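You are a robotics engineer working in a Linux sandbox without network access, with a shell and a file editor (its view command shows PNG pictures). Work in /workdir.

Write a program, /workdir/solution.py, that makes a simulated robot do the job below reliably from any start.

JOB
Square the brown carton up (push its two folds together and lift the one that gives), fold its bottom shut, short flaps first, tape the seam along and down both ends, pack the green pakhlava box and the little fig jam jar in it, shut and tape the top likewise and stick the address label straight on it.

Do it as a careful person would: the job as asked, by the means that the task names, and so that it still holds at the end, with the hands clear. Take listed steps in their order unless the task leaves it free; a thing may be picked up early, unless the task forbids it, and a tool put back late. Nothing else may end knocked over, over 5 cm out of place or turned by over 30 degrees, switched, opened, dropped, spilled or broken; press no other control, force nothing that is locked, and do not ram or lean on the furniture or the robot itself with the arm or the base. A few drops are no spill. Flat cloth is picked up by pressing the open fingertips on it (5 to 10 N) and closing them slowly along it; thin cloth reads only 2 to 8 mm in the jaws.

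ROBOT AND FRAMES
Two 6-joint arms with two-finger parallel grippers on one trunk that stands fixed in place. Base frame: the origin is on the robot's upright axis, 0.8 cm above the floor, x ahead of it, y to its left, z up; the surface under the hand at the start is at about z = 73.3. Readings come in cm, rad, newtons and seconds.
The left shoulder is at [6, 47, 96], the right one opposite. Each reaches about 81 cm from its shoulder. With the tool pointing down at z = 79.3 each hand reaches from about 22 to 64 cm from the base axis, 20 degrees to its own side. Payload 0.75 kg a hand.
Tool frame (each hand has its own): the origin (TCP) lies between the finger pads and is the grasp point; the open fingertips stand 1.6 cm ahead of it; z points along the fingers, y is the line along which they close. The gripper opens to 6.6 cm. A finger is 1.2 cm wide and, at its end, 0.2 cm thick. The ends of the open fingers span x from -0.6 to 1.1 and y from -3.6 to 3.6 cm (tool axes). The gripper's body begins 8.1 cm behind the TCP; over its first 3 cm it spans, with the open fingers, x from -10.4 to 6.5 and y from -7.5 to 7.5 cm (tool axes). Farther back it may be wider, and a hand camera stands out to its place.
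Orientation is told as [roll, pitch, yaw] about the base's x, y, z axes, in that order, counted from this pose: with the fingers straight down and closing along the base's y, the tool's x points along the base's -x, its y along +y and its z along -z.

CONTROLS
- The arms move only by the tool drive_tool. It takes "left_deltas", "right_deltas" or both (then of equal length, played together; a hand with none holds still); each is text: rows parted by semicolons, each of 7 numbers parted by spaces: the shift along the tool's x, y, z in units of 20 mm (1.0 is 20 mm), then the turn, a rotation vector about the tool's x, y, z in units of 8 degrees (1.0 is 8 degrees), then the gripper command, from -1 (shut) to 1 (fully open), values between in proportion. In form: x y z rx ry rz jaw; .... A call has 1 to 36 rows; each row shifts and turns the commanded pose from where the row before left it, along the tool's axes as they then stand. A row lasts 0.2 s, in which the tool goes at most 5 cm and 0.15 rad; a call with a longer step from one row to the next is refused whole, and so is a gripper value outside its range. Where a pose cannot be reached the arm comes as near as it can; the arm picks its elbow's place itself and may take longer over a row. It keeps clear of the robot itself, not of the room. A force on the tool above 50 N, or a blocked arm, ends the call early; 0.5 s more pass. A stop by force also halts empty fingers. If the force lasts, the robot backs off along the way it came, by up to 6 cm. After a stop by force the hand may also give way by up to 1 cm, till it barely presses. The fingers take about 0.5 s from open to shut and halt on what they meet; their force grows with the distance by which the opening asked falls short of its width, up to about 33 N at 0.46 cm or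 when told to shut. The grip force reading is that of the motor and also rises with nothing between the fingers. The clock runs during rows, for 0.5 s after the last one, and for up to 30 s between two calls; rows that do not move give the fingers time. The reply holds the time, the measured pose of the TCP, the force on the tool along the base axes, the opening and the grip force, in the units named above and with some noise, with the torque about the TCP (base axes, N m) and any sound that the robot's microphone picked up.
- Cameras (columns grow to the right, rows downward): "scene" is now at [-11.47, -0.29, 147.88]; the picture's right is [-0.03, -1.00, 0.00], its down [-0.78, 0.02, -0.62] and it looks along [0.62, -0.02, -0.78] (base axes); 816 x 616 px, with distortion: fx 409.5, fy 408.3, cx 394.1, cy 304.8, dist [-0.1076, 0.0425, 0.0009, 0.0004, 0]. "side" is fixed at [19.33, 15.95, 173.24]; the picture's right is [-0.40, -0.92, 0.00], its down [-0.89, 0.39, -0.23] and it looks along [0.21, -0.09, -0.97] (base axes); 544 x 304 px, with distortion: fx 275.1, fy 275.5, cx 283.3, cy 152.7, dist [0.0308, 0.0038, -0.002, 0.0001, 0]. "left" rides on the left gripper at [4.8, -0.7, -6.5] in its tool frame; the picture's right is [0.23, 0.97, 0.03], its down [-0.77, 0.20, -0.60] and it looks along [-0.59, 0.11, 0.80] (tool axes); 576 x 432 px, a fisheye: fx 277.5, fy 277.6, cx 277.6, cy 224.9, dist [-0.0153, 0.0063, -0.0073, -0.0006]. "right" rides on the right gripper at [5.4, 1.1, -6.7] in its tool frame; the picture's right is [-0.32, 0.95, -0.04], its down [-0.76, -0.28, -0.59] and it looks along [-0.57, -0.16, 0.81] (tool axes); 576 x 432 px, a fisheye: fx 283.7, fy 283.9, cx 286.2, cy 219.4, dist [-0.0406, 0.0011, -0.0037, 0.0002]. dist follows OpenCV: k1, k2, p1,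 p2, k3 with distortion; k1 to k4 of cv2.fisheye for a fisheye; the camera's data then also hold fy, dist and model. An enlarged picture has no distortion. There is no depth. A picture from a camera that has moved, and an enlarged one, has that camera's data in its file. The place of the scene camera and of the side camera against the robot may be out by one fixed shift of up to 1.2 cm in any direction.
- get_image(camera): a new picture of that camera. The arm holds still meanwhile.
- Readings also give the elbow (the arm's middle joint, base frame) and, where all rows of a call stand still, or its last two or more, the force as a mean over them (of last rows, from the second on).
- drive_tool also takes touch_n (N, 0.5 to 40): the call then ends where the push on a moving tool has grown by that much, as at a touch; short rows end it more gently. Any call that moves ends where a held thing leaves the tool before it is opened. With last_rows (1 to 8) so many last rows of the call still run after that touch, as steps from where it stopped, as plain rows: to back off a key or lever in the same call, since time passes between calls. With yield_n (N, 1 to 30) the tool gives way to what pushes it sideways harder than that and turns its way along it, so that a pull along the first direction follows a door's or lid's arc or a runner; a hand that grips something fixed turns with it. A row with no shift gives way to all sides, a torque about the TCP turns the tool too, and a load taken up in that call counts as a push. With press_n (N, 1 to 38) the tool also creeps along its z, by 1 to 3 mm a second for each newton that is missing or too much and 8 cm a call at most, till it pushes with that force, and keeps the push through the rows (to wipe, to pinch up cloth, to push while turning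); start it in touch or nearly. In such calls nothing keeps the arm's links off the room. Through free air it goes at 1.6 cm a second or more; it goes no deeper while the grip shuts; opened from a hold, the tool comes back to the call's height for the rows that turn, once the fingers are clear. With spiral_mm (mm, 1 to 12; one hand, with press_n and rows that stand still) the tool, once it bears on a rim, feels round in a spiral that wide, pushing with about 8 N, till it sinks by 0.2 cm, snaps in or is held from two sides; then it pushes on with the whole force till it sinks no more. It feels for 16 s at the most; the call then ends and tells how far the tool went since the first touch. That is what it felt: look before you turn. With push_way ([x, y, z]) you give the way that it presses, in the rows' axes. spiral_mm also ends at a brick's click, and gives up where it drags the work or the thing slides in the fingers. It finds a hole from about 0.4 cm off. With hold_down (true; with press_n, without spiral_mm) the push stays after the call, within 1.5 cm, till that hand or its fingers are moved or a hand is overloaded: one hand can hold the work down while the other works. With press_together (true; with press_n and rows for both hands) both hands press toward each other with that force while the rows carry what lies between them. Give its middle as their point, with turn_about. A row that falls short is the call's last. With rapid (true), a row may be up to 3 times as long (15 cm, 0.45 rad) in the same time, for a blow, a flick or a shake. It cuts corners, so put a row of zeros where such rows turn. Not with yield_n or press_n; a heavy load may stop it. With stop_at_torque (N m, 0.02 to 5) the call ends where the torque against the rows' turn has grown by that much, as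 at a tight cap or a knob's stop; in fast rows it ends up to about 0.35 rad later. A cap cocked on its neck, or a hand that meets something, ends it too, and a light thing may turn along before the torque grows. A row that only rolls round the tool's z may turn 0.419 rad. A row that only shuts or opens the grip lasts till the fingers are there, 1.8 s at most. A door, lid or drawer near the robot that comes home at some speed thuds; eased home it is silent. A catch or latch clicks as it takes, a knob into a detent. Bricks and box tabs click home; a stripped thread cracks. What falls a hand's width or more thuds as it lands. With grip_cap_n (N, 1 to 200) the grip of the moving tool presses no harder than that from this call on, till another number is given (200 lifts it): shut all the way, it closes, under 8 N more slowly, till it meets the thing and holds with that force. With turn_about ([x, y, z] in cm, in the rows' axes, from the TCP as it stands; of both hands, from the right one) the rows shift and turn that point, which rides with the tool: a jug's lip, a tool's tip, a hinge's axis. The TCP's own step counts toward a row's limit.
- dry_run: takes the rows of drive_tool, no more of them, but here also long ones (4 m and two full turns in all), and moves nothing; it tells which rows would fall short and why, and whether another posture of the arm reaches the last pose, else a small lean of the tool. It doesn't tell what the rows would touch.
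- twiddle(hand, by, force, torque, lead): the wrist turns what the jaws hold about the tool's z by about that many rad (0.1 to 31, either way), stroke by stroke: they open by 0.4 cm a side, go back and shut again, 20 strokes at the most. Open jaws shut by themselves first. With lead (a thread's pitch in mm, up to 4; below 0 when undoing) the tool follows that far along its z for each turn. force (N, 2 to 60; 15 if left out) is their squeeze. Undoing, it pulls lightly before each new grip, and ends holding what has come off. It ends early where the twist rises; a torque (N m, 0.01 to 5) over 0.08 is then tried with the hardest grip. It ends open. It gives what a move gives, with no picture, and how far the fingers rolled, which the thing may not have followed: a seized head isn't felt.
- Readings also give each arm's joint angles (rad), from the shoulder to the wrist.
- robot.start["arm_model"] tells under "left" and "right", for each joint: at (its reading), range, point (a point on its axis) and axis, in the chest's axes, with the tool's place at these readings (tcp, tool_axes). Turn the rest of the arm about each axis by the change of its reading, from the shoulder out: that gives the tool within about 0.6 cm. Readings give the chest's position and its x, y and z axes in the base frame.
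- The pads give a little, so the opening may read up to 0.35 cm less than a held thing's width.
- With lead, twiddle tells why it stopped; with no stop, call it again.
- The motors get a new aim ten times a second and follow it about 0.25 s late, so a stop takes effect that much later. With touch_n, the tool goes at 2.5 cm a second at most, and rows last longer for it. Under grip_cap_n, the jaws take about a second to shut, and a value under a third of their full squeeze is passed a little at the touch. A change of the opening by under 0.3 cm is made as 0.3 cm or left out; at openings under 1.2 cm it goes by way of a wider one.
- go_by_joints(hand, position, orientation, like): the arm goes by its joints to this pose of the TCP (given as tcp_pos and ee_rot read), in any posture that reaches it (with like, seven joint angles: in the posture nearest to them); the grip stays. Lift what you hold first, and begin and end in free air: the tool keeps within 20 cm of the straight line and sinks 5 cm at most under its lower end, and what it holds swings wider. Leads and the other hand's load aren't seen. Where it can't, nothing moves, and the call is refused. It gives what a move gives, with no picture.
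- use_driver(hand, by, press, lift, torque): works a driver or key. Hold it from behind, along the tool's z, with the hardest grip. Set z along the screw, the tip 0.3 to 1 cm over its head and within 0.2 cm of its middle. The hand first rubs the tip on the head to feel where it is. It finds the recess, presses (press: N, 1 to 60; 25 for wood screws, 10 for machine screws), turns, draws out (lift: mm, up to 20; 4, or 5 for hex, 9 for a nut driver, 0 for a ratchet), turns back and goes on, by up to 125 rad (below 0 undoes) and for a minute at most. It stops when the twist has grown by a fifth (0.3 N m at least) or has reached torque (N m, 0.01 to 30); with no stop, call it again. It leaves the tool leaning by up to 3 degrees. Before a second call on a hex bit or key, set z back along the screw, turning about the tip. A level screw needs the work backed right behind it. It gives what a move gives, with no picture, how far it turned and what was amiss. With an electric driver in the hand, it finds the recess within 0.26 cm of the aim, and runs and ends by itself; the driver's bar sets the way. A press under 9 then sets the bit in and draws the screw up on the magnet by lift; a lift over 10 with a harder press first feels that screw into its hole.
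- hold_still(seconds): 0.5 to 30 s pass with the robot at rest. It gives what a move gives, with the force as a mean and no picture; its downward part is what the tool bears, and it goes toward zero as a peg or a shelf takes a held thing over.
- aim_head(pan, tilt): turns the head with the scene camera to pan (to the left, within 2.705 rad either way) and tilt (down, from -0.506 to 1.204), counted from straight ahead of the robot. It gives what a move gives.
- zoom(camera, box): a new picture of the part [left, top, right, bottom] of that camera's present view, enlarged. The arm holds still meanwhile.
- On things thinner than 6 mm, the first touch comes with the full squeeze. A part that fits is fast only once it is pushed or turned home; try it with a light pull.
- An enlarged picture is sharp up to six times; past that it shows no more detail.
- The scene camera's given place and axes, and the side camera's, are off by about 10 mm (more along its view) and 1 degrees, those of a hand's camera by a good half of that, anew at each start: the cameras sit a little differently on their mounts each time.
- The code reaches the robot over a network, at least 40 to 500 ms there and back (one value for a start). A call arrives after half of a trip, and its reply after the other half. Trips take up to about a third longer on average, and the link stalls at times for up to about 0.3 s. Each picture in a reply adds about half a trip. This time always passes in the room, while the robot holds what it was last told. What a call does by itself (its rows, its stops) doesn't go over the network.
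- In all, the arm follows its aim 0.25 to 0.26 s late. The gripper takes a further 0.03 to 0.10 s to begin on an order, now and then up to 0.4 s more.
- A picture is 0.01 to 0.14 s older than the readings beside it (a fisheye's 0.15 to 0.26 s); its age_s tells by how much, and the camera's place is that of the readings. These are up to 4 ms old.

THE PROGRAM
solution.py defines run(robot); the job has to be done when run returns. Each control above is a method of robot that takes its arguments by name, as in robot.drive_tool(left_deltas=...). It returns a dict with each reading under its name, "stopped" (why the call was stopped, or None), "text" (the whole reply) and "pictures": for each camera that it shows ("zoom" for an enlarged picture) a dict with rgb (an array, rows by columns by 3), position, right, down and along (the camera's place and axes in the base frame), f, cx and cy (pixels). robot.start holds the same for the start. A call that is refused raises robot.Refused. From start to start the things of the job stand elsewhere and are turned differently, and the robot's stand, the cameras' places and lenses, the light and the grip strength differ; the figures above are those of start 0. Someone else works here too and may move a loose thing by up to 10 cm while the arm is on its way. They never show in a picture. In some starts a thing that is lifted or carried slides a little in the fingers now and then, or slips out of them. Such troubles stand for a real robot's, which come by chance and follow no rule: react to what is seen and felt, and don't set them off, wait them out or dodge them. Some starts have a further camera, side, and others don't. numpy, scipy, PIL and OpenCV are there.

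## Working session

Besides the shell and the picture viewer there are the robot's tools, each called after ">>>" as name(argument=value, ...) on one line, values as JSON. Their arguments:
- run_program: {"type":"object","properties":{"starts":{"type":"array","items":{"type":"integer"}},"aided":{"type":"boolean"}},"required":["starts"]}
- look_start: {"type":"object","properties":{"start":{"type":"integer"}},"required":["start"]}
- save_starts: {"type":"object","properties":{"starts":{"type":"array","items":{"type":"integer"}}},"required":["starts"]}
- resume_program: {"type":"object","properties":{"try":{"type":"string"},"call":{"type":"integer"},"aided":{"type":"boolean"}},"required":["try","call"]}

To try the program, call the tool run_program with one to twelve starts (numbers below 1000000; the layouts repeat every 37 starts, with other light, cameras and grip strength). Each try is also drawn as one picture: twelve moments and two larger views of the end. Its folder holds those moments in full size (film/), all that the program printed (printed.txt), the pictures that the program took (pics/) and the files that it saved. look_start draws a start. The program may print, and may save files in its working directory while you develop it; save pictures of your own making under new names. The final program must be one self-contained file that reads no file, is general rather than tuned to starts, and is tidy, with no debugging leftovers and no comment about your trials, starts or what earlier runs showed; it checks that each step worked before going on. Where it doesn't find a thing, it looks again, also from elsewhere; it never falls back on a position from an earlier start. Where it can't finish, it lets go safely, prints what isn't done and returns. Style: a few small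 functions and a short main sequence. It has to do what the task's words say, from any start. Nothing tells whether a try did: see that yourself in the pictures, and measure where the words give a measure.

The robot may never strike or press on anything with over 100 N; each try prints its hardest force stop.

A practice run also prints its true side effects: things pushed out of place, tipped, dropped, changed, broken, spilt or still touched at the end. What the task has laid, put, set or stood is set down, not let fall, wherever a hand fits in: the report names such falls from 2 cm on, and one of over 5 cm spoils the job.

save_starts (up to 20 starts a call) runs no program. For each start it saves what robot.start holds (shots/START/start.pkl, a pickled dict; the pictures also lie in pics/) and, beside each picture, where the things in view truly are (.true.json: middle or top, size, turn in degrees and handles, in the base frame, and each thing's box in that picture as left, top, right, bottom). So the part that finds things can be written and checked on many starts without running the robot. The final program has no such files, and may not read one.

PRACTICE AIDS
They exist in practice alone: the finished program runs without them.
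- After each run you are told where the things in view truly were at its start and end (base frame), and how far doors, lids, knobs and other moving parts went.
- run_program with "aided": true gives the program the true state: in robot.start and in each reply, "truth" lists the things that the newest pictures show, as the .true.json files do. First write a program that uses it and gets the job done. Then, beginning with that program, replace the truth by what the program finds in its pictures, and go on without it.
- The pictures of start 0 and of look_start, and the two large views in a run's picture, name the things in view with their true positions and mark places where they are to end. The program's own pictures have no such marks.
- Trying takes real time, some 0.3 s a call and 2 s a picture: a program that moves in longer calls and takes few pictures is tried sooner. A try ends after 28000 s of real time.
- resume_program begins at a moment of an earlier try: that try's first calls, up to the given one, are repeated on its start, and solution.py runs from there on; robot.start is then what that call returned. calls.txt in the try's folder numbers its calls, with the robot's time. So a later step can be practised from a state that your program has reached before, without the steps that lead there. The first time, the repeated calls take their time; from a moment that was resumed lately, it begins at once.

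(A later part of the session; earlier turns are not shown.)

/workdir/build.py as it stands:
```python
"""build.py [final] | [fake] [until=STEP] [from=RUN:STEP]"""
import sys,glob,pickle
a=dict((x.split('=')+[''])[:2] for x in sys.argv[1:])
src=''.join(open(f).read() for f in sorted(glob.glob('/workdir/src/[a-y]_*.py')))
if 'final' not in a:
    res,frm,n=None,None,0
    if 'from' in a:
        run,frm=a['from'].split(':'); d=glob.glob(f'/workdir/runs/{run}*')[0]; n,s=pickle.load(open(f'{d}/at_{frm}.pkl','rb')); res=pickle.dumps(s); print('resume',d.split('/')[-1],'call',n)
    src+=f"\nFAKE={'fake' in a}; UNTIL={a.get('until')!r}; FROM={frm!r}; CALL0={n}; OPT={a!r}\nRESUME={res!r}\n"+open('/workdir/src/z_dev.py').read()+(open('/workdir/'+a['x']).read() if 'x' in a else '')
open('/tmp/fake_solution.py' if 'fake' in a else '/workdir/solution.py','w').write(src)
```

```bash
cd /workdir; ls runs | tail -30; cat fk.sh sm.sh lg.sh ed.py; ls dev
```

```text
060_start9
061_start0
061_start6
061_start9
062_start0
062_start6
062_start9
063_start0
063_start6
063_start9
064_start0
065_start0
066_start0
067_start0
067_start6
067_start9
068_start6
069_start0
069_start6
069_start9
070_start9
071_start9
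072_start1
072_start10
072_start11
072_start13
072_start14
072_start16
072_start19
072_start4
#!/bin/bash
cd /workdir; python3 build.py fake; export OMP_NUM_THREADS=1 OPENBLAS_NUM_THREADS=1
printf '%s\n' ${@:-$(seq 0 19)} | xargs -P2 -n1 python3 dev/fake2.py | sort -n | sed -E 's/,7[345]\.[0-9]\//\//g; s/cpu [0-9]+ //'
#!/bin/bash
# sm.sh RUN : retries, failures, key facts
cd /workdir; for d in runs/$1*; do echo "== $d"; awk '/^STEP/{s=$2} /RETRY|FAILED|DONE|gun: |NO TRUTH|WALLS/{print s": "$0}' $d/log.txt | sed -E 's/the move was cut short: //; s/; the commanded pose is now the measured one//; s/\(the readings are from after the stop\)//; s/ +/ /g' | cut -c1-${W:-170}; done
#!/bin/bash
# lg.sh RUN [fromstep] : short log of every start ; lg.sh RUN_startN from to : with the moves
cd /workdir
short() { sed -E 's/,7[345]\.[0-9]\//\//g; s/,-?0.0\//\//; s/(wl=[0-9]+) wr=[0-9]+/\1/; s/ bb=90 bf=90( bl=(89|90))?( br=(89|90))?//' | cut -c1-${W:-200}; }
if [ -n "$3" ]; then sed -n "/STEP $2 /,/STEP $3 /p" runs/$1*/log.txt | grep -v '^  END\| d -\?0.0,-\?0.0,-\?0.0/-\?0 ' | short; else
for d in runs/$1*; do echo "== $d"; sed -n "/STEP ${2:-square} /,\$p" $d/log.txt | grep -v '^  \. \|rooms\| d -\?0.0,-\?0.0,-\?0.0/-\?0 \|^   th \|^floor\|^  END' | short | sed -E 's/ CARTON / /; s/^STEP ([a-z0-9]+) .*/@\1/' | tr '\n' ';' | sed 's/@/\n/g; s/;  */; /g'; echo; done; fi
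"""helper: from ed import sub; sub(file, old, new)"""
import glob
def sub(old,new,f=None):
    fs=[x for x in (glob.glob('/workdir/src/*.py') if f is None else [f]) if old in open(x).read()]
    assert len(fs)==1 and open(fs[0]).read().count(old)==1,(fs,old[:70])
    s=open(fs[0]).read(); open(fs[0],'w').write(s.replace(old,new))
def fun(name,new):
    """replace a top-level function"""
    import re
    for f in sorted(glob.glob('/workdir/src/[a-y]_*.py')):
        s=open(f).read(); m=re.search(r'^def %s\(.*?(?=^\S|\Z)'%name,s,re.S|re.M)
        if m: open(f,'w').write(s[:m.start()]+(new.strip('\n')+'\n\n\n' if new.strip() else '')+s[m.end():]); return
    raise KeyError(name)
cal.py
design.py
ds.py
e1.py
e10.py
e11.py
e12.py
e13.py
e14.py
e15.py
e16.py
e17.py
e18.py
e19.py
e2.py
e20.py
e21.py
e22.py
e23.py
e24.py
e25.py
e26.py
e27.py
e28.py
e29.py
e3.py
e30.py
e4.py
e5.py
e6.py
e7.py
e8.py
e9.py
fake.py
fake2.py
gun.py
guns.json
kin.py
lib0.py
lib1.py
sq.py
sysid.py
top.py
tp.py
up.py
vw.py
x1.py
x2.py
x3.py
xw.py
```

View /workdir/start0/pics/000_scene.png

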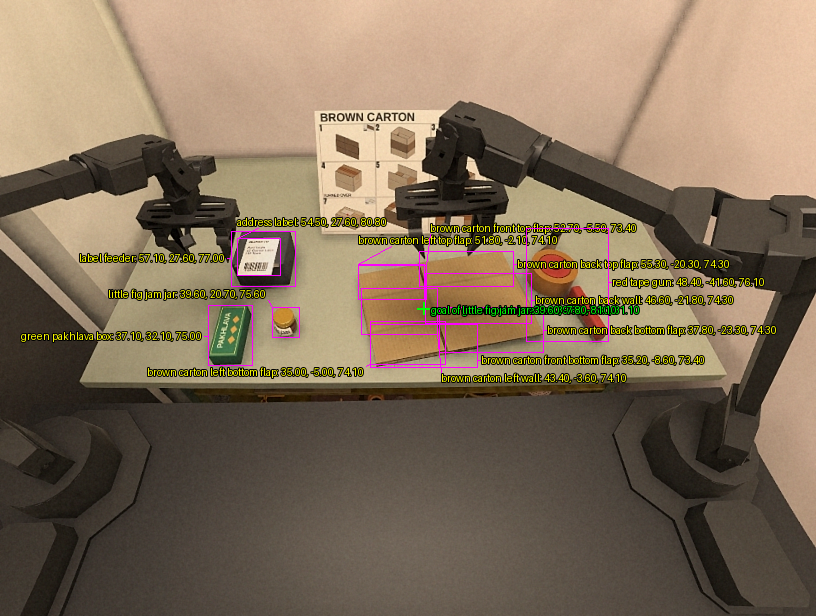

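```bash
cd /workdir && ./lg.sh 072_start14 btape t2 ; echo; ./lg.sh 072_start10 btape t2 | head -40; cat dev/xw.py; cat dev/x3.py
```

```text
STEP btape 113 t=217
  114 red tape gun 53.0,-48.4/70 0
  . 115 travel:358 r e=-0.1,0.1,-0.1 r0 F=1,-0,2 w5.6
  116 red tape gun 53.0,-48.4/70 0
  . 117 take_gun:832 r e=0.2,0.1,0.1 r0 F=1,-1,3 w5.6
  . 118 grip:374 r e=0.2,0.2,-0.0 r0 F=1,-1,2 w2.2
  . 119 rise:683 r e=0.3,-0.1,0.3 r1 F=1,0,-10 w2.2
  . 121 travel:358 l e=-0.0,0.1,-0.2 r0 F=-1,2,1 w6.6 r e=-0.1,0.1,-0.2 r1 F=7,4,-4 w2.2
  gun: roller off -0.3,5.0,-0.4 grip -3.1,-1.4,-0.4
  . 124 lay_tape:874 l e=-0.1,0.4,-0.2 r2 F=0,-2,27 w6.5
  . 125 roll:867 r e=0.8,-0.9,0.2 r3 F=5,-2,-9 w2.2
  . 126 roll:867 r e=0.5,-0.6,-0.3 r2 F=-2,-12,-2 w2.3 heard: rip, rip, rip
  . 127 lay_tape:876 l e=-0.1,-0.0,-0.2 r1 F=5,-4,22 w0.0 heard: rip
  . 128 roll:867 r e=-1.0,0.5,-0.3 r3 F=-3,25,-5 w2.2 heard: rip, rip, rip
  . 129 roll:867 r e=-1.5,0.7,0.1 r4 F=-5,26,-5 w2.2 heard: rip
  . 130 roll:867 r e=-1.4,0.7,-0.0 r3 F=-4,23,-5 w2.2
  . 131 roll:867 r e=-1.1,0.6,-0.1 r2 F=-3,17,-4 w2.2 heard: snap
  . 132 lay_tape:881 r e=-0.1,-0.1,0.0 r1 F=4,10,2 w2.2
  . 133 rise:683 l e=0.1,-0.2,-0.1 r0 F=3,-4,-3 w0.0
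  . 134 travel:358 r e=-0.2,0.1,-0.0 r1 F=1,-0,-1 w2.2
  . 135 set_down:844 r e=0.1,-0.0,0.4 r0 F=0,-1,2 w2.2
  . 136 grip:374 r e=0.0,-0.0,0.3 r0 F=1,0,2 w5.0
  . 137 rise:683 r e=0.2,0.3,0.1 r0 F=2,-0,-4 w5.0
  138 CARTON 35.5,-12.9/-54 d -1.0,-0.5/-2 wl=90
STEP t2 138 t=287

STEP btape 123 t=276
  124 red tape gun 55.0,-48.2/30 0
  . 125 travel:358 r e=0.1,-0.2,-0.1 r0 F=8,-3,-3 w5.5
  126 red tape gun 55.0,-48.2/30 0
  . 127 take_gun:832 r e=0.0,-0.1,0.1 r0 F=-7,1,3 w5.5
  . 128 grip:374 r e=0.1,-0.0,0.1 r0 F=-7,2,4 w2.2
  . 129 rise:683 r e=0.1,-0.0,-0.1 r1 F=1,-1,-11 w2.2
  . 131 travel:358 l e=-0.2,-0.1,-0.1 r1 F=7,-12,1 w6.6 r e=0.1,0.0,-0.0 r1 F=4,-1,-9 w2.2
  . 132 travel:358 l e=-0.2,-0.1,-0.1 r1 F=7,-12,2 w6.6 r e=0.1,0.1,0.0 r1 F=4,0,-10 w2.2
  gun: roller off 0.8,4.3,0.4 grip -2.8,-2.4,1.5
  . 135 lay_tape:874 l e=-0.3,0.5,-0.2 r2 F=2,-2,29 w6.5
  . 136 roll:867 r e=1.0,-1.3,-0.1 r4 F=4,-2,-10 w2.2
  . 137 roll:867 r e=0.5,-0.4,0.0 r2 F=-2,-8,1 w2.2 heard: rip, rip, rip
  . 138 lay_tape:876 l e=0.1,0.1,-0.3 r1 F=3,-2,18 w0.0 heard: rip
  . 139 roll:867 r e=0.0,0.0,0.0 r0 F=-0,-15,-4 w2.2 heard: rip, rip, rip stopped in row 36 (right hand): the force on the tool passed its limit at 50 N (the readings are from after the stop); the com
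RETRY the move was cut short: stopped in row 36 (right hand): the force on the tool passed its limit at 50 N (the readings are from after the stop); the commanded pose is now the measured one
  . 140 grip:374 l e=0.1,-0.0,0.2 r0 F=0,-1,-5 w2.0
  . 141 rise:683 l e=0.1,0.1,1.2 r1 F=1,-2,-4 w2.0
  . 142 rise:683 r e=-0.3,0.4,-1.5 r1 F=-4,46,-14 w2.2
  143 CARTON 42.1,-11.6/-55 d -0.0,0.1/0 wl=90
  . 144 travel:358 r e=0.0,0.0,0.0 r0 F=-1,-1,-3 w2.2 stopped in row 4 (right hand): the force on the tool passed its limit at 50 N (the readings are from after the stop); the commanded pose is now th
RETRY the move was cut short: stopped in row 4 (right hand): the force on the tool passed its limit at 50 N (the readings are from after the stop); the commanded pose is now the measured one
  . 145 grip:374 l e=0.0,-0.0,0.1 r0 F=8,-5,-3 w4.0
  . 146 rise:683 l e=-0.1,0.3,1.4 r2 F=-14,7,-7 w4.0
  . 147 rise:683 r e=-0.3,-0.0,1.9 r2 F=-1,13,-5 w2.2 heard: snap
  . 149 travel:358 r e=-0.1,-0.2,1.6 r1 F=8,5,-2 w2.2
  . 150 travel:358 l e=-0.2,-0.2,1.2 r1 F=7,-12,1 w6.6
  . 151 settle:367 r e=0.1,-0.2,-1.1 r2 F=-1,1,-0 w2.2
  . 152 settle:369 r e=0.1,-0.2,-0.9 r1 F=6,2,-6 w2.2
  . 153 settle:367 l e=-0.2,-0.1,-0.4 r1 F=-1,2,2 w6.6
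  . 154 settle:369 l e=-0.2,-0.1,-0.4 r0 F=6,-9,-2 w6.6
  gun: roller off -0.3,0.3,-0.0 grip -2.9,-2.4,1.5
  . 157 lay_tape:874 l e=-0.7,0.8,-0.4 r3 F=-6,10,34 w6.6
  . 158 roll:867 r e=1.0,-1.7,0.0 r4 F=6,-2,-10 w2.2 heard: rip
  . 159 roll:867 r e=0.4,-0.3,0.0 r2 F=-2,-7,1 w2.2 heard: rip, rip, rip
  . 160 lay_tape:876 l e=0.0,0.2,-0.2 r1 F=7,-4,20 w0.0 heard: rip
  . 161 roll:867 r e=0.0,0.0,0.0 r0 F=1,-15,-4 w2.2 heard: rip, rip, rip, rip, rip stopped in row 36 (right hand): the force on the tool passed its limit at 50 N (the readings are from after the stop)
RETRY the move was cut short: stopped in row 36 (right hand): the force on the tool passed its limit at 50 N (the readings are from after the stop); the commanded pose is now the measured one
  . 162 grip:374 l e=0.1,0.0,0.1 r0 F=0,-1,-7 w2.0
  . 163 rise:683 l e=0.1,0.0,1.0 r1 F=1,-1,-5 w2.0

def walls(job):
    try: _walls(job)
    except Trouble as e: log("WALLS", e)
    park(job)
def _walls(job):
    for h, k in [(RIGHT, -1)]:
        job.travel({h: Way(job.rim @ aim(-k * (END + 7), -5 if k < 0 else 6, 1, 130 if k < 0 else -40, 22, 90 * k), WIDE_OPEN)})
        if FAKE: continue
        p = job.robot.get_image(camera=h)['pictures'][h]; v = carried(inv(camera_frame(p)) @ job.rim, [(-k * END, 0, -5)])[0]
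        a = np.arctan2(norm(v[:2]), v[2]); c = np.array([p['cx'], p['cy']]) + p['f'] * a * v[:2] / norm(v[:2]); c = np.clip(c, (161, 121), (414, 310))
        z = job.robot.zoom(camera=h, box=[int(x) for x in (*c - (160, 120), *c + (160, 120))])['pictures']['zoom']
        cv2.imwrite('w%03d%s.jpg' % (_N[0], h[0]), np.ascontiguousarray(z['rgb'][..., ::-1]))
STEPS = [x for n, s in STEPS for x in ([(n, lambda job, s=s: (walls(job), UNTIL2(), s(job)))] if n in ('t2', 'label') else [(n, s)])]
def UNTIL2():
    if OPT.get('stopw') == _N[2]: raise RuntimeError('done')

def true_gun(job, G0):
    t = job.robot.truth.get(GUN)
    if not t: return None
    def G(r): T = moved(G0, np.r_[0, 0, 0, r]); T[:3, 3] = t['centre']; return T @ shift(z=-2.9)
    return G(least_squares(lambda r: np.r_[(carried(G(r), [(-9.35, -1.78, 2.9)])[0] - t['handles'][0]) / .05, (np.degrees(np.arccos(G(r)[2, 2])) - t['tilt']) / .3, r * .002], np.zeros(3)).x)
def probe_tape(job):
    arms = job.arms
    def roll(stations, see=True):
        arms.heard = ''
        arms.move(RIGHT, rim @ gun_at(stations) @ grip, push=np.array(stations)[:, 3:] * DOWN, speed=4.5)
        s = [l for l in arms.heard.split('\n') if 'heard' in l]; txt = ''
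        if see:
            G0 = arms[RIGHT].at @ inv(grip); look(job, place(G0 @ shift(6, -3, 0)), 17); record(job, 'held ' + GUN, grip=grip); T = true_gun(job, G0); C = true_carton(job)
            if T is not None and C is not None:
                R = inv(C @ inv(job.carton) @ job.rim) @ T
                txt = 'roller %s lean %.0f axis %s' % (F(place(R @ ROLLER)), atan(R[2, 0], R[0, 0]) + 60, F(np.degrees(R[[0, 2], 2]), 0))
        log('P', _N[0], stations[-1], txt, *[x[x.index('heard'):].split('clock')[0] for x in s])
    gun = take_gun(job); find(job, CARTON); rim = job.rim
    job.travel({RIGHT: Way(rim @ gun_at(TAPE_START + TAPE_FINISH) @ GUN_GRIP)})
    grip = grip_on(job, GUN, GUN_GRIP)
    roll(TAPE_START[:2])
    for x in (13.2, 12.8, 12.4, 11.9, 11.4): roll([(x, -5, -25, 0)])
    for z in (-4, -3, -2, -1, 0): roll([(11.4, z, -25, 0)], z == -2)
    roll([(11.2, 1, -25, 0), (9, 1, -10, 6)], False)
    for x in (8, 7, 6, 5, 4, 3, 2): roll([(x, 1, 0, 6)], x == 4)
    arms.move(LEFT, rim @ [shift(-3, 0, 5) @ ON_SEAM, shift(z=4) @ BESIDE_SEAM, BESIDE_SEAM], [5, 0, 0], np.outer([0, 0, 14], DOWN))
    roll([(-10, 1, 5, 6)]); roll([(-13.5, 1, 22, 2), (-14, -1, 38, 0)])
    for x in (12.8, 12.1, 11.4): roll([(-x, -1, 38, 0)])
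    for z in (-2, -3, -4, -5): roll([(-11.4, z, 38, 0)])
    for a in (33, 28, 23, 18, 13): roll([(-11.4, -5, a, 0)])
    roll([(-15, -4, 10, 0)]); roll([(-22, -2, -10, 0)]); roll([(-26, 0, -24, 0)])
    arms.move(RIGHT, rim @ gun_at([(-20, 6, -20), (0, 7, -10)]) @ grip, speed=15)
    raise RuntimeError('done')
STEPS = [(n, probe_tape if n == 'btape' else s) for n, s in STEPS]
```

```bash
cd /workdir && ./sm.sh 072; cat dev/fake2.py; cat dev/ds.py
```

```text
== runs/072_start1
square: RETRY the carton did not open
btape: gun: roller off 0.5,1.4,-0.1 grip -3.0,-2.0,0.6
t2: RETRY out of reach
t2: WALLS out of reach
jar: RETRY the fingers missed the little fig jam jar
jar: RETRY the fingers missed the little fig jam jar
ttape: NO TRUTH red tape gun
ttape: gun: roller off 0.2,-0.0,0.2 grip -2.7,-2.0,0.8
ttape: RETRY the tape did not run out all the way
ttape: gun: roller off 0.0,0.2,-0.2 grip -2.9,-2.0,0.8
ttape: RETRY the tape did not run out all the way
ttape: gun: roller off 0.2,0.2,-0.2 grip -3.1,-2.1,0.8
ttape: RETRY the tape did not run out all the way
ttape: FAILED ttape Trouble(Trouble('the tape did not run out all the way')) [('attempt', 1013)]
== runs/072_start10
btape: gun: roller off 0.8,4.3,0.4 grip -2.8,-2.4,1.5
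btape: RETRY stopped in row 36 (right hand): the force on the tool passed its limit at 50 N 
btape: RETRY stopped in row 4 (right hand): the force on the tool passed its limit at 50 N 
btape: gun: roller off -0.3,0.3,-0.0 grip -2.9,-2.4,1.5
btape: RETRY stopped in row 36 (right hand): the force on the tool passed its limit at 50 N 
btape: FAILED btape Trouble(Trouble('stopped in row 36 (right hand): the force on the tool passed its limit at 50 N ')) [('attempt', 1013)]
== runs/072_start11
btape: gun: roller off -0.1,0.5,0.0 grip -2.9,-1.7,1.6
ttape: NO TRUTH red tape gun
ttape: gun: roller off 0.0,0.4,0.2 grip -2.6,-1.6,1.3
ttape: RETRY the tape did not run out all the way
ttape: gun: roller off -0.3,0.4,-0.5 grip -3.1,-1.6,1.3
ttape: RETRY the tape did not run out all the way
ttape: gun: roller off 0.2,0.0,-0.1 grip -3.2,-1.5,1.3
ttape: RETRY stopped in row 36 (right hand): the force on the tool passed its limit at 50 N (hand on the robot's body)
ttape: FAILED ttape Trouble(Trouble("stopped in row 36 (right hand): the force on the tool passed its limit at 50 N (hand on the robot's body)")) [('attempt', 1013)]
== runs/072_start13
btape: gun: roller off -1.1,7.5,1.1 grip -2.4,-1.4,1.4
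ttape: NO TRUTH red tape gun
ttape: gun: roller off -0.4,2.1,0.3 grip -2.4,-1.6,1.5
ttape: RETRY the tape did not run out all the way
ttape: gun: roller off -0.1,1.0,-0.4 grip -2.8,-1.5,1.4
ttape: RETRY the tape did not run out all the way
ttape: RETRY out of reach
ttape: FAILED ttape Trouble(Trouble('out of reach')) [('attempt', 1013)]
== runs/072_start14
btape: gun: roller off -0.3,5.0,-0.4 grip -3.1,-1.4,-0.4
jar: RETRY the fingers missed the little fig jam jar
jar: RETRY the fingers missed the little fig jam jar
jar: RETRY the fingers missed the little fig jam jar
jar: FAILED jar Trouble(Trouble('the fingers missed the little fig jam jar')) [('attempt', 1013)]
== runs/072_start16
survey: RETRY out of reach
btape: NO TRUTH red tape gun
btape: gun: roller off -0.6,6.6,0.7 grip -2.5,-1.3,1.5
btape: RETRY the tape did not run out all the way
btape: gun: roller off -0.7,0.2,-0.1 grip -2.6,-1.2,1.6
btape: RETRY the tape did not run out all the way
btape: gun: roller off 0.0,-1.2,-0.4 grip -2.6,-0.8,1.7
btape: RETRY the tape did not run out all the way
btape: FAILED btape Trouble(Trouble('the tape did not run out all the way')) [('attempt', 1013)]
== runs/072_start19
bfar: RETRY out of reach
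bfar: RETRY out of reach
btape: gun: roller off 0.2,0.5,0.7 grip -2.3,-2.2,1.6
box: RETRY the fingers missed the green pakhlava box
jar: RETRY the fingers missed the little fig jam jar
jar: RETRY the fingers missed the little fig jam jar
jar: RETRY the fingers missed the little fig jam jar
jar: FAILED jar Trouble(Trouble('the fingers missed the little fig jam jar')) [('attempt', 1013)]
== runs/072_start4
btape: gun: roller off -0.1,1.6,0.4 grip -2.4,-1.5,1.7
btape: RETRY out of reach
btape: gun: roller off 0.3,-0.3,0.1 grip -2.3,-1.6,1.8
btape: RETRY out of reach
btape: gun: roller off 0.0,-0.9,0.1 grip -2.3,-1.7,1.7
btape: RETRY stopped in row 36 (right hand): the force on the tool passed its limit at 50 N 
btape: FAILED btape Trouble(Trouble('stopped in row 36 (right hand): the force on the tool passed its limit at 50 N ')) [('attempt', 1013)]
"""python3 dev/fake2.py START...: kinematic stand-in for /tmp/fake_solution.py"""
import sys,os,pickle,json,runpy,time,numpy as np
from scipy.spatial.transform import Rotation as Rot
GUNS=json.load(open('/workdir/dev/guns.json'))
class Fake:
    class Refused(Exception): pass
    def __init__(s,n,M):
        s.M=M; s.start=pickle.load(open(f'/workdir/shots/{n}/start.pkl','rb')); T={}
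        for c in('left','right','side','scene'): T.update({x['name']:x for x in json.load(open(f'/workdir/shots/{n}/pics/000_{c}.true.json'))['things']})
        g=GUNS[str(n)]; T['red tape gun']=dict(name='red tape gun',centre=g[:2]+[77],yaw=g[2],tilt=0,size=[30.7,12.5,5.8])
        s.truth=list(T.values()); s.r={**s.start,'text':'rip'}; s.A={h:M['Arm'](h,s.start) for h in('left','right')}
    def put(s,h):
        M=s.M;a=s.A[h]
        s.r.update({h+'_tcp_pos':list(a.sent[:3,3]),h+'_ee_rot':list(Rot.from_matrix((a.sent@M['spin'](1,180))[:3,:3]).as_euler('xyz')),h+'_joint angles':list(np.insert(np.radians(a.joints)*M['JOINT_SIGNS'][h],2,0))})
    def drive_tool(s,left_deltas=None,right_deltas=None,grip_cap_n=None):
        M=s.M
        for h,d in(('left',left_deltas),('right',right_deltas)):
            if not d: continue
            b=s.arms[h]; a=s.A[h]; a.sent=b.pose@M['shift'](z=-1.6); a.joints=b.joints; s.put(h); rows=d.split(';')
            if max(np.linalg.norm(np.array(r.split(),float)[3:6])*8 for r in rows[-1:])>8.45: M['log']('CLIPPED ROW')
            s.r[h+'_gripper_width']=max(b.jaw,{8:5.5,20:5.4}.get(grip_cap_n,2.2 if h=='right' else 0))
        s.r['clock']+=.2*len(rows)+.8
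        return dict(s.r)
    def hold_still(s,seconds): s.r['clock']+=seconds; return dict(s.r)
    def get_image(s,camera): return s.zoom(camera,0)
    def zoom(s,camera,box): return {'pictures':{'zoom':s.start['pictures'][camera],**s.start['pictures']},'truth':s.truth}
    def __getattr__(s,n): return lambda **k:dict(s.r)
for n in sys.argv[1:]:
    d=f'/tmp/fake/{n}'; os.makedirs(d,exist_ok=True); os.chdir(d); M={}; exec(compile(open('/tmp/fake_solution.py').read(),'sol','exec'),M)
    f=Fake(n,M); J=M['Job']; init=J.__init__; worst={}
    def hook(job,robot):
        init(job,robot); f.arms=job.arms; play=job.arms.play
        def spy(tracks,**k):
            for h,t in tracks.items():
                q=np.array([x[0] for x in t]); B=job.arms[h].balls(q,t[-1][1])
                for nm,bl in [(x[:5],job.blocks(x)) for x in job.things]+[('body',[M['PLATFORM'],*M['BODY']]),('limit',job.limits)]:
                    c=M['clearance'](B,bl).min() if bl and bl[0].size is not None else 9
                    st=M['_N'][2]
                    if c<.3 and (nm,st) not in(('green','box'),('littl','jar'),('addre','label'),('red t','btape'),('red t','room'),('red t','ttape')): worst[st,h[0],nm]=min(round(c,1),worst.get((st,h[0],nm),9))
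                m=np.minimum(q-M['LOWEST'],M['HIGHEST']-q).min(0)
                if m.min()<.5: worst[M['_N'][2],h[0],'q%d'%m.argmin()]=0
            play(tracks,**k)
        job.arms.play=spy
    J.__init__=hook; t=time.time(); M['run'](f)
    print(n,'cpu %.0f'%(time.time()-t),' | '.join(l.strip()[:260] for l in open('log.txt') if l.startswith(('FAILED','DONE','  work','CLIP'))),' '.join('%s.%s.%s=%g'%(*k,v) for k,v in worst.items()))
"""dataset helpers"""
import glob,pickle,sys,os
exec(''.join(open(f).read() for f in sorted(glob.glob('/workdir/src/[a-y]_*.py'))))
np.set_printoptions(precision=2,suppress=True,linewidth=200)
def rich(v):
    if isinstance(v, tuple) and len(v) == 2 and isinstance(v[0], str): return Load(*rich(v[1]))
    if isinstance(v, tuple) and len(v) == 3 and isinstance(v[0], str): return Block(*v[1:])
    if isinstance(v, dict): return {k: rich(x) for k, x in v.items()}
    if isinstance(v, list): return [rich(x) for x in v]
    return v
def recs(d):
    d=glob.glob('/workdir/runs/'+d)[0] if not d.startswith('/') else d
    out=[]; f=open(d+'/rec.pkl','rb')
    while True:
        try: r=pickle.load(f)
        except EOFError: return out
        r['file']='%s/v%03d.jpg'%(d,r['n']); r['state']=rich(r['state']); out.append(r)
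def pic(r): return {**r['pic'],'rgb':cv2.imread(r['file'])[...,::-1].copy()}
def rectify(c,frame,w,h,res):
    i,j=np.meshgrid(np.arange(int(w*res)),np.arange(int(h*res)))
    uv=project(c,carried(frame,np.stack([i/res-w/2,h/2-j/res,0*i],-1))).astype(np.float32)
    return cv2.remap(np.ascontiguousarray(c['rgb']),uv[...,0],uv[...,1],cv2.INTER_CUBIC)
def show(ims,cols,w=None,f='/workdir/m.png'):
    ims=[np.dstack([i]*3) if i.ndim==2 else i for i in ims]
    if w: ims=[cv2.resize(i,(w,int(w*i.shape[0]/i.shape[1])),interpolation=cv2.INTER_AREA) for i in ims]
    H,W=max(i.shape[0] for i in ims),max(i.shape[1] for i in ims); out=np.zeros((H*-(-len(ims)//cols),W*cols,3),np.uint8)
    for k,i in enumerate(ims): out[k//cols*H:,k%cols*W:][:i.shape[0],:i.shape[1]]=i
    cv2.imwrite(f,out[...,::-1])
def F(v, n=1): return ','.join('%.*f' % (n, x) for x in v)
def FF(T): return F(place(T)) + '/%.0f' % yaw_of(T)
```

```bash
cd /workdir && grep -h -B1 -A1 "out of reach" runs/072_start{1,4,13,16,19}/log.txt | grep -v "^RETRY\|^--" | cut -c1-420 | head -30; ls runs/072_start19 | grep -v "^v[0-9]\|^at_"; sed -n 85,92p runs/072_start19/calls.txt | cut -c1-200; cat dev/guns.json
```

```text
  169 CARTON 40.4,-17.9,73.7/-52 d 0.0,-0.0,0.0/-0 bb=90 bf=90 bl=90 br=90 wl=89 wr=89
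  . 170 travel:358 l e=0.0,0.0,0.0 r0 F=-2,0,4 w0.0 r e=0.0,0.0,0.0 r0 F=-7,-0,-2 w4.7 left hand out of reach, approached as far as the arm can: row 6 (row 6: the arm can't take that pose from this posture; short by 3.1 cm and 0.122 rad)
  . 171 grip:374 l e=0.1,-0.1,0.1 r0 F=-1,3,-2 w2.0
  . 174 rise:683 r e=0.3,-0.0,0.6 r1 F=1,0,-5 w6.6
  . 175 travel:358 r e=0.0,0.0,0.0 r0 F=0,1,4 w6.6 right hand out of reach, approached as far as the arm can: row 11 (row 11: the arm can't take that pose from this posture; short by 0.9 cm and 0.087 rad)
WALLS the move was cut short: out of reach
  . 176 travel:358 l e=0.6,0.1,1.5 r2 F=2,-3,-4 w2.0 r e=-0.0,-0.0,0.2 r0 F=6,2,2 w6.6
  . 136 roll:867 r e=0.7,-1.1,0.2 r3 F=3,0,-8 w2.2
  . 137 roll:867 r e=0.0,0.0,0.0 r0 F=1,-4,10 w2.2 right hand out of reach, approached as far as the arm can: row 14 (row 14: the arm can't take that pose from this posture; short by 1.2 cm and 0.14 rad) heard: rip, rip
  . 138 grip:374 l e=-0.0,0.1,-0.1 r1 F=3,-6,18 w6.4
  . 150 roll:867 r e=1.1,-1.7,0.1 r4 F=5,-3,-7 w2.2 heard: rip
  . 151 roll:867 r e=0.0,0.0,0.0 r0 F=1,-2,9 w2.2 right hand out of reach, approached as far as the arm can: row 13 (row 13: the arm can't take that pose from this posture; short by 1.4 cm and 0.14 rad) heard: rip
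  . 152 grip:374 l e=-0.0,0.0,-0.0 r0 F=-0,-1,16 w6.6
  316 CARTON 45.4,-13.6,74.7/-52 d 3.2,0.6,0.0/4 bb=90 bf=90 bl=89 tb=90 tf=90 tl=90 tr=90 wl=90 wr=90
  . 317 travel:358 l e=0.0,0.0,0.0 r0 F=2,-2,4 w5.9 r e=0.0,0.0,0.0 r0 F=0,1,-1 w2.2 right hand out of reach, approached as far as the arm can: row 11 (row 11: the arm can't take that pose from this posture; short by 0.4 cm and 0.017 rad)
  . 318 grip:374 l e=0.1,-0.0,0.0 r0 F=0,-2,-2 w6.6
  . 320 rise:683 r e=0.0,0.1,0.8 r1 F=3,0,-9 w2.2
FAILED ttape Trouble(Trouble('the move was cut short: out of reach')) [('attempt', 1013)]
  END bb=90 bf=90 bl=89 tb=90 tf=90 tl=90 tr=90 wl=90 wr=90 [('green pakhla', [43.3, -10.8, 77.2], -51.0, 3), ('little fig j', [49.1, -17.9, 78.1], 102.0, 98), ('address labe', [58.4, 23.8, 82.2], -89.0, 0)]
CAL 30 0.5,1.0,1.6 cam -0.49,0.47,-1.33,0.65,-0.42,0.49 0.17,0.04,0.09,-1.16,0.47,-0.13 0.74,0.07,0.25,-2.56,0.79,1.30
  . 34 travel:358 l e=0.0,0.0,0.0 r0 F=7,-4,-1 w6.6 r e=0.0,0.0,0.0 r0 F=7,2,-0 w6.6 right hand out of reach, approached as far as the arm can: row 18 (row 18: the arm can't take that pose from this posture; short by 1.2 cm and 0.07 rad)
  . 35 grip:374 l e=-0.2,0.3,0.6 r0 F=2,-0,-2 w6.6
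  . 96 crease_long_flap:803 r e=0.0,-0.2,-0.3 r0 F=1,0,-6 w6.6
  . 97 crease_long_flap:806 l e=0.0,0.0,0.0 r0 F=-3,6,6 w0.5 left hand out of reach, approached as far as the arm can: row 3 (row 3: the arm can't take that pose from this posture; short by 0.3 cm and 0.122 rad)
  . 98 grip:374 l e=-0.2,-0.1,-0.2 r3 F=2,-1,-2 w2.4
  102 CARTON 42.1,-15.9,73.2/-60 d 0.9,-2.3,0.0/-0 bb=6 bl=66 br=73 wl=89 wr=89
  . 103 travel:358 l e=0.0,0.0,0.0 r0 F=-1,-1,1 w4.6 r e=0.0,0.0,0.0 r0 F=12,5,4 w6.6 left hand out of reach, approached as far as the arm can: row 5 (row 5: the arm can't take that pose from this posture; short by 1.6 cm and 0.105 rad)
  . 104 grip:374 l e=-0.1,-0.0,-0.2 r0 F=1,3,-1 w6.6
calls.txt
film
film.png
log.txt
pics
printed.txt
rec.pkl
solution.py
w177r.jpg
85 153.2 s drive_tool
86 159.8 s hold_still
87 162.8 s drive_tool
88 162.9 s zoom
89 163.0 s zoom
90 170.2 s drive_tool
91 170.3 s zoom
92 173.5 s drive_tool
{"0": [48.4, -41.6, 11], "1": [56.0, -44.9, -18], "2": [50.1, -37.9, 3], "3": [52.4, -50.6, 37], "4": [56.1, -48.0, 21], "5": [49.8, -51.0, 85], "6": [65.8, -47.0, 16], "7": [54.9, -42.9, 45], "8": [44.5, -41.9, 52], "9": [46.4, -41.1, -12], "10": [56.6, -43.1, 30], "11": [49.1, -41.3, -30], "12": [49.5, -39.3, -2], "13": [58.2, -50.5, -9], "14": [53.9, -48.9, 69], "15": [53, -43.8, 47], "16": [39.6, -53.7, 61], "17": [46.2, -41.3, -26], "18": [51.4, -43.6, 10], "19": [48.7, -37.1, 0]}
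```

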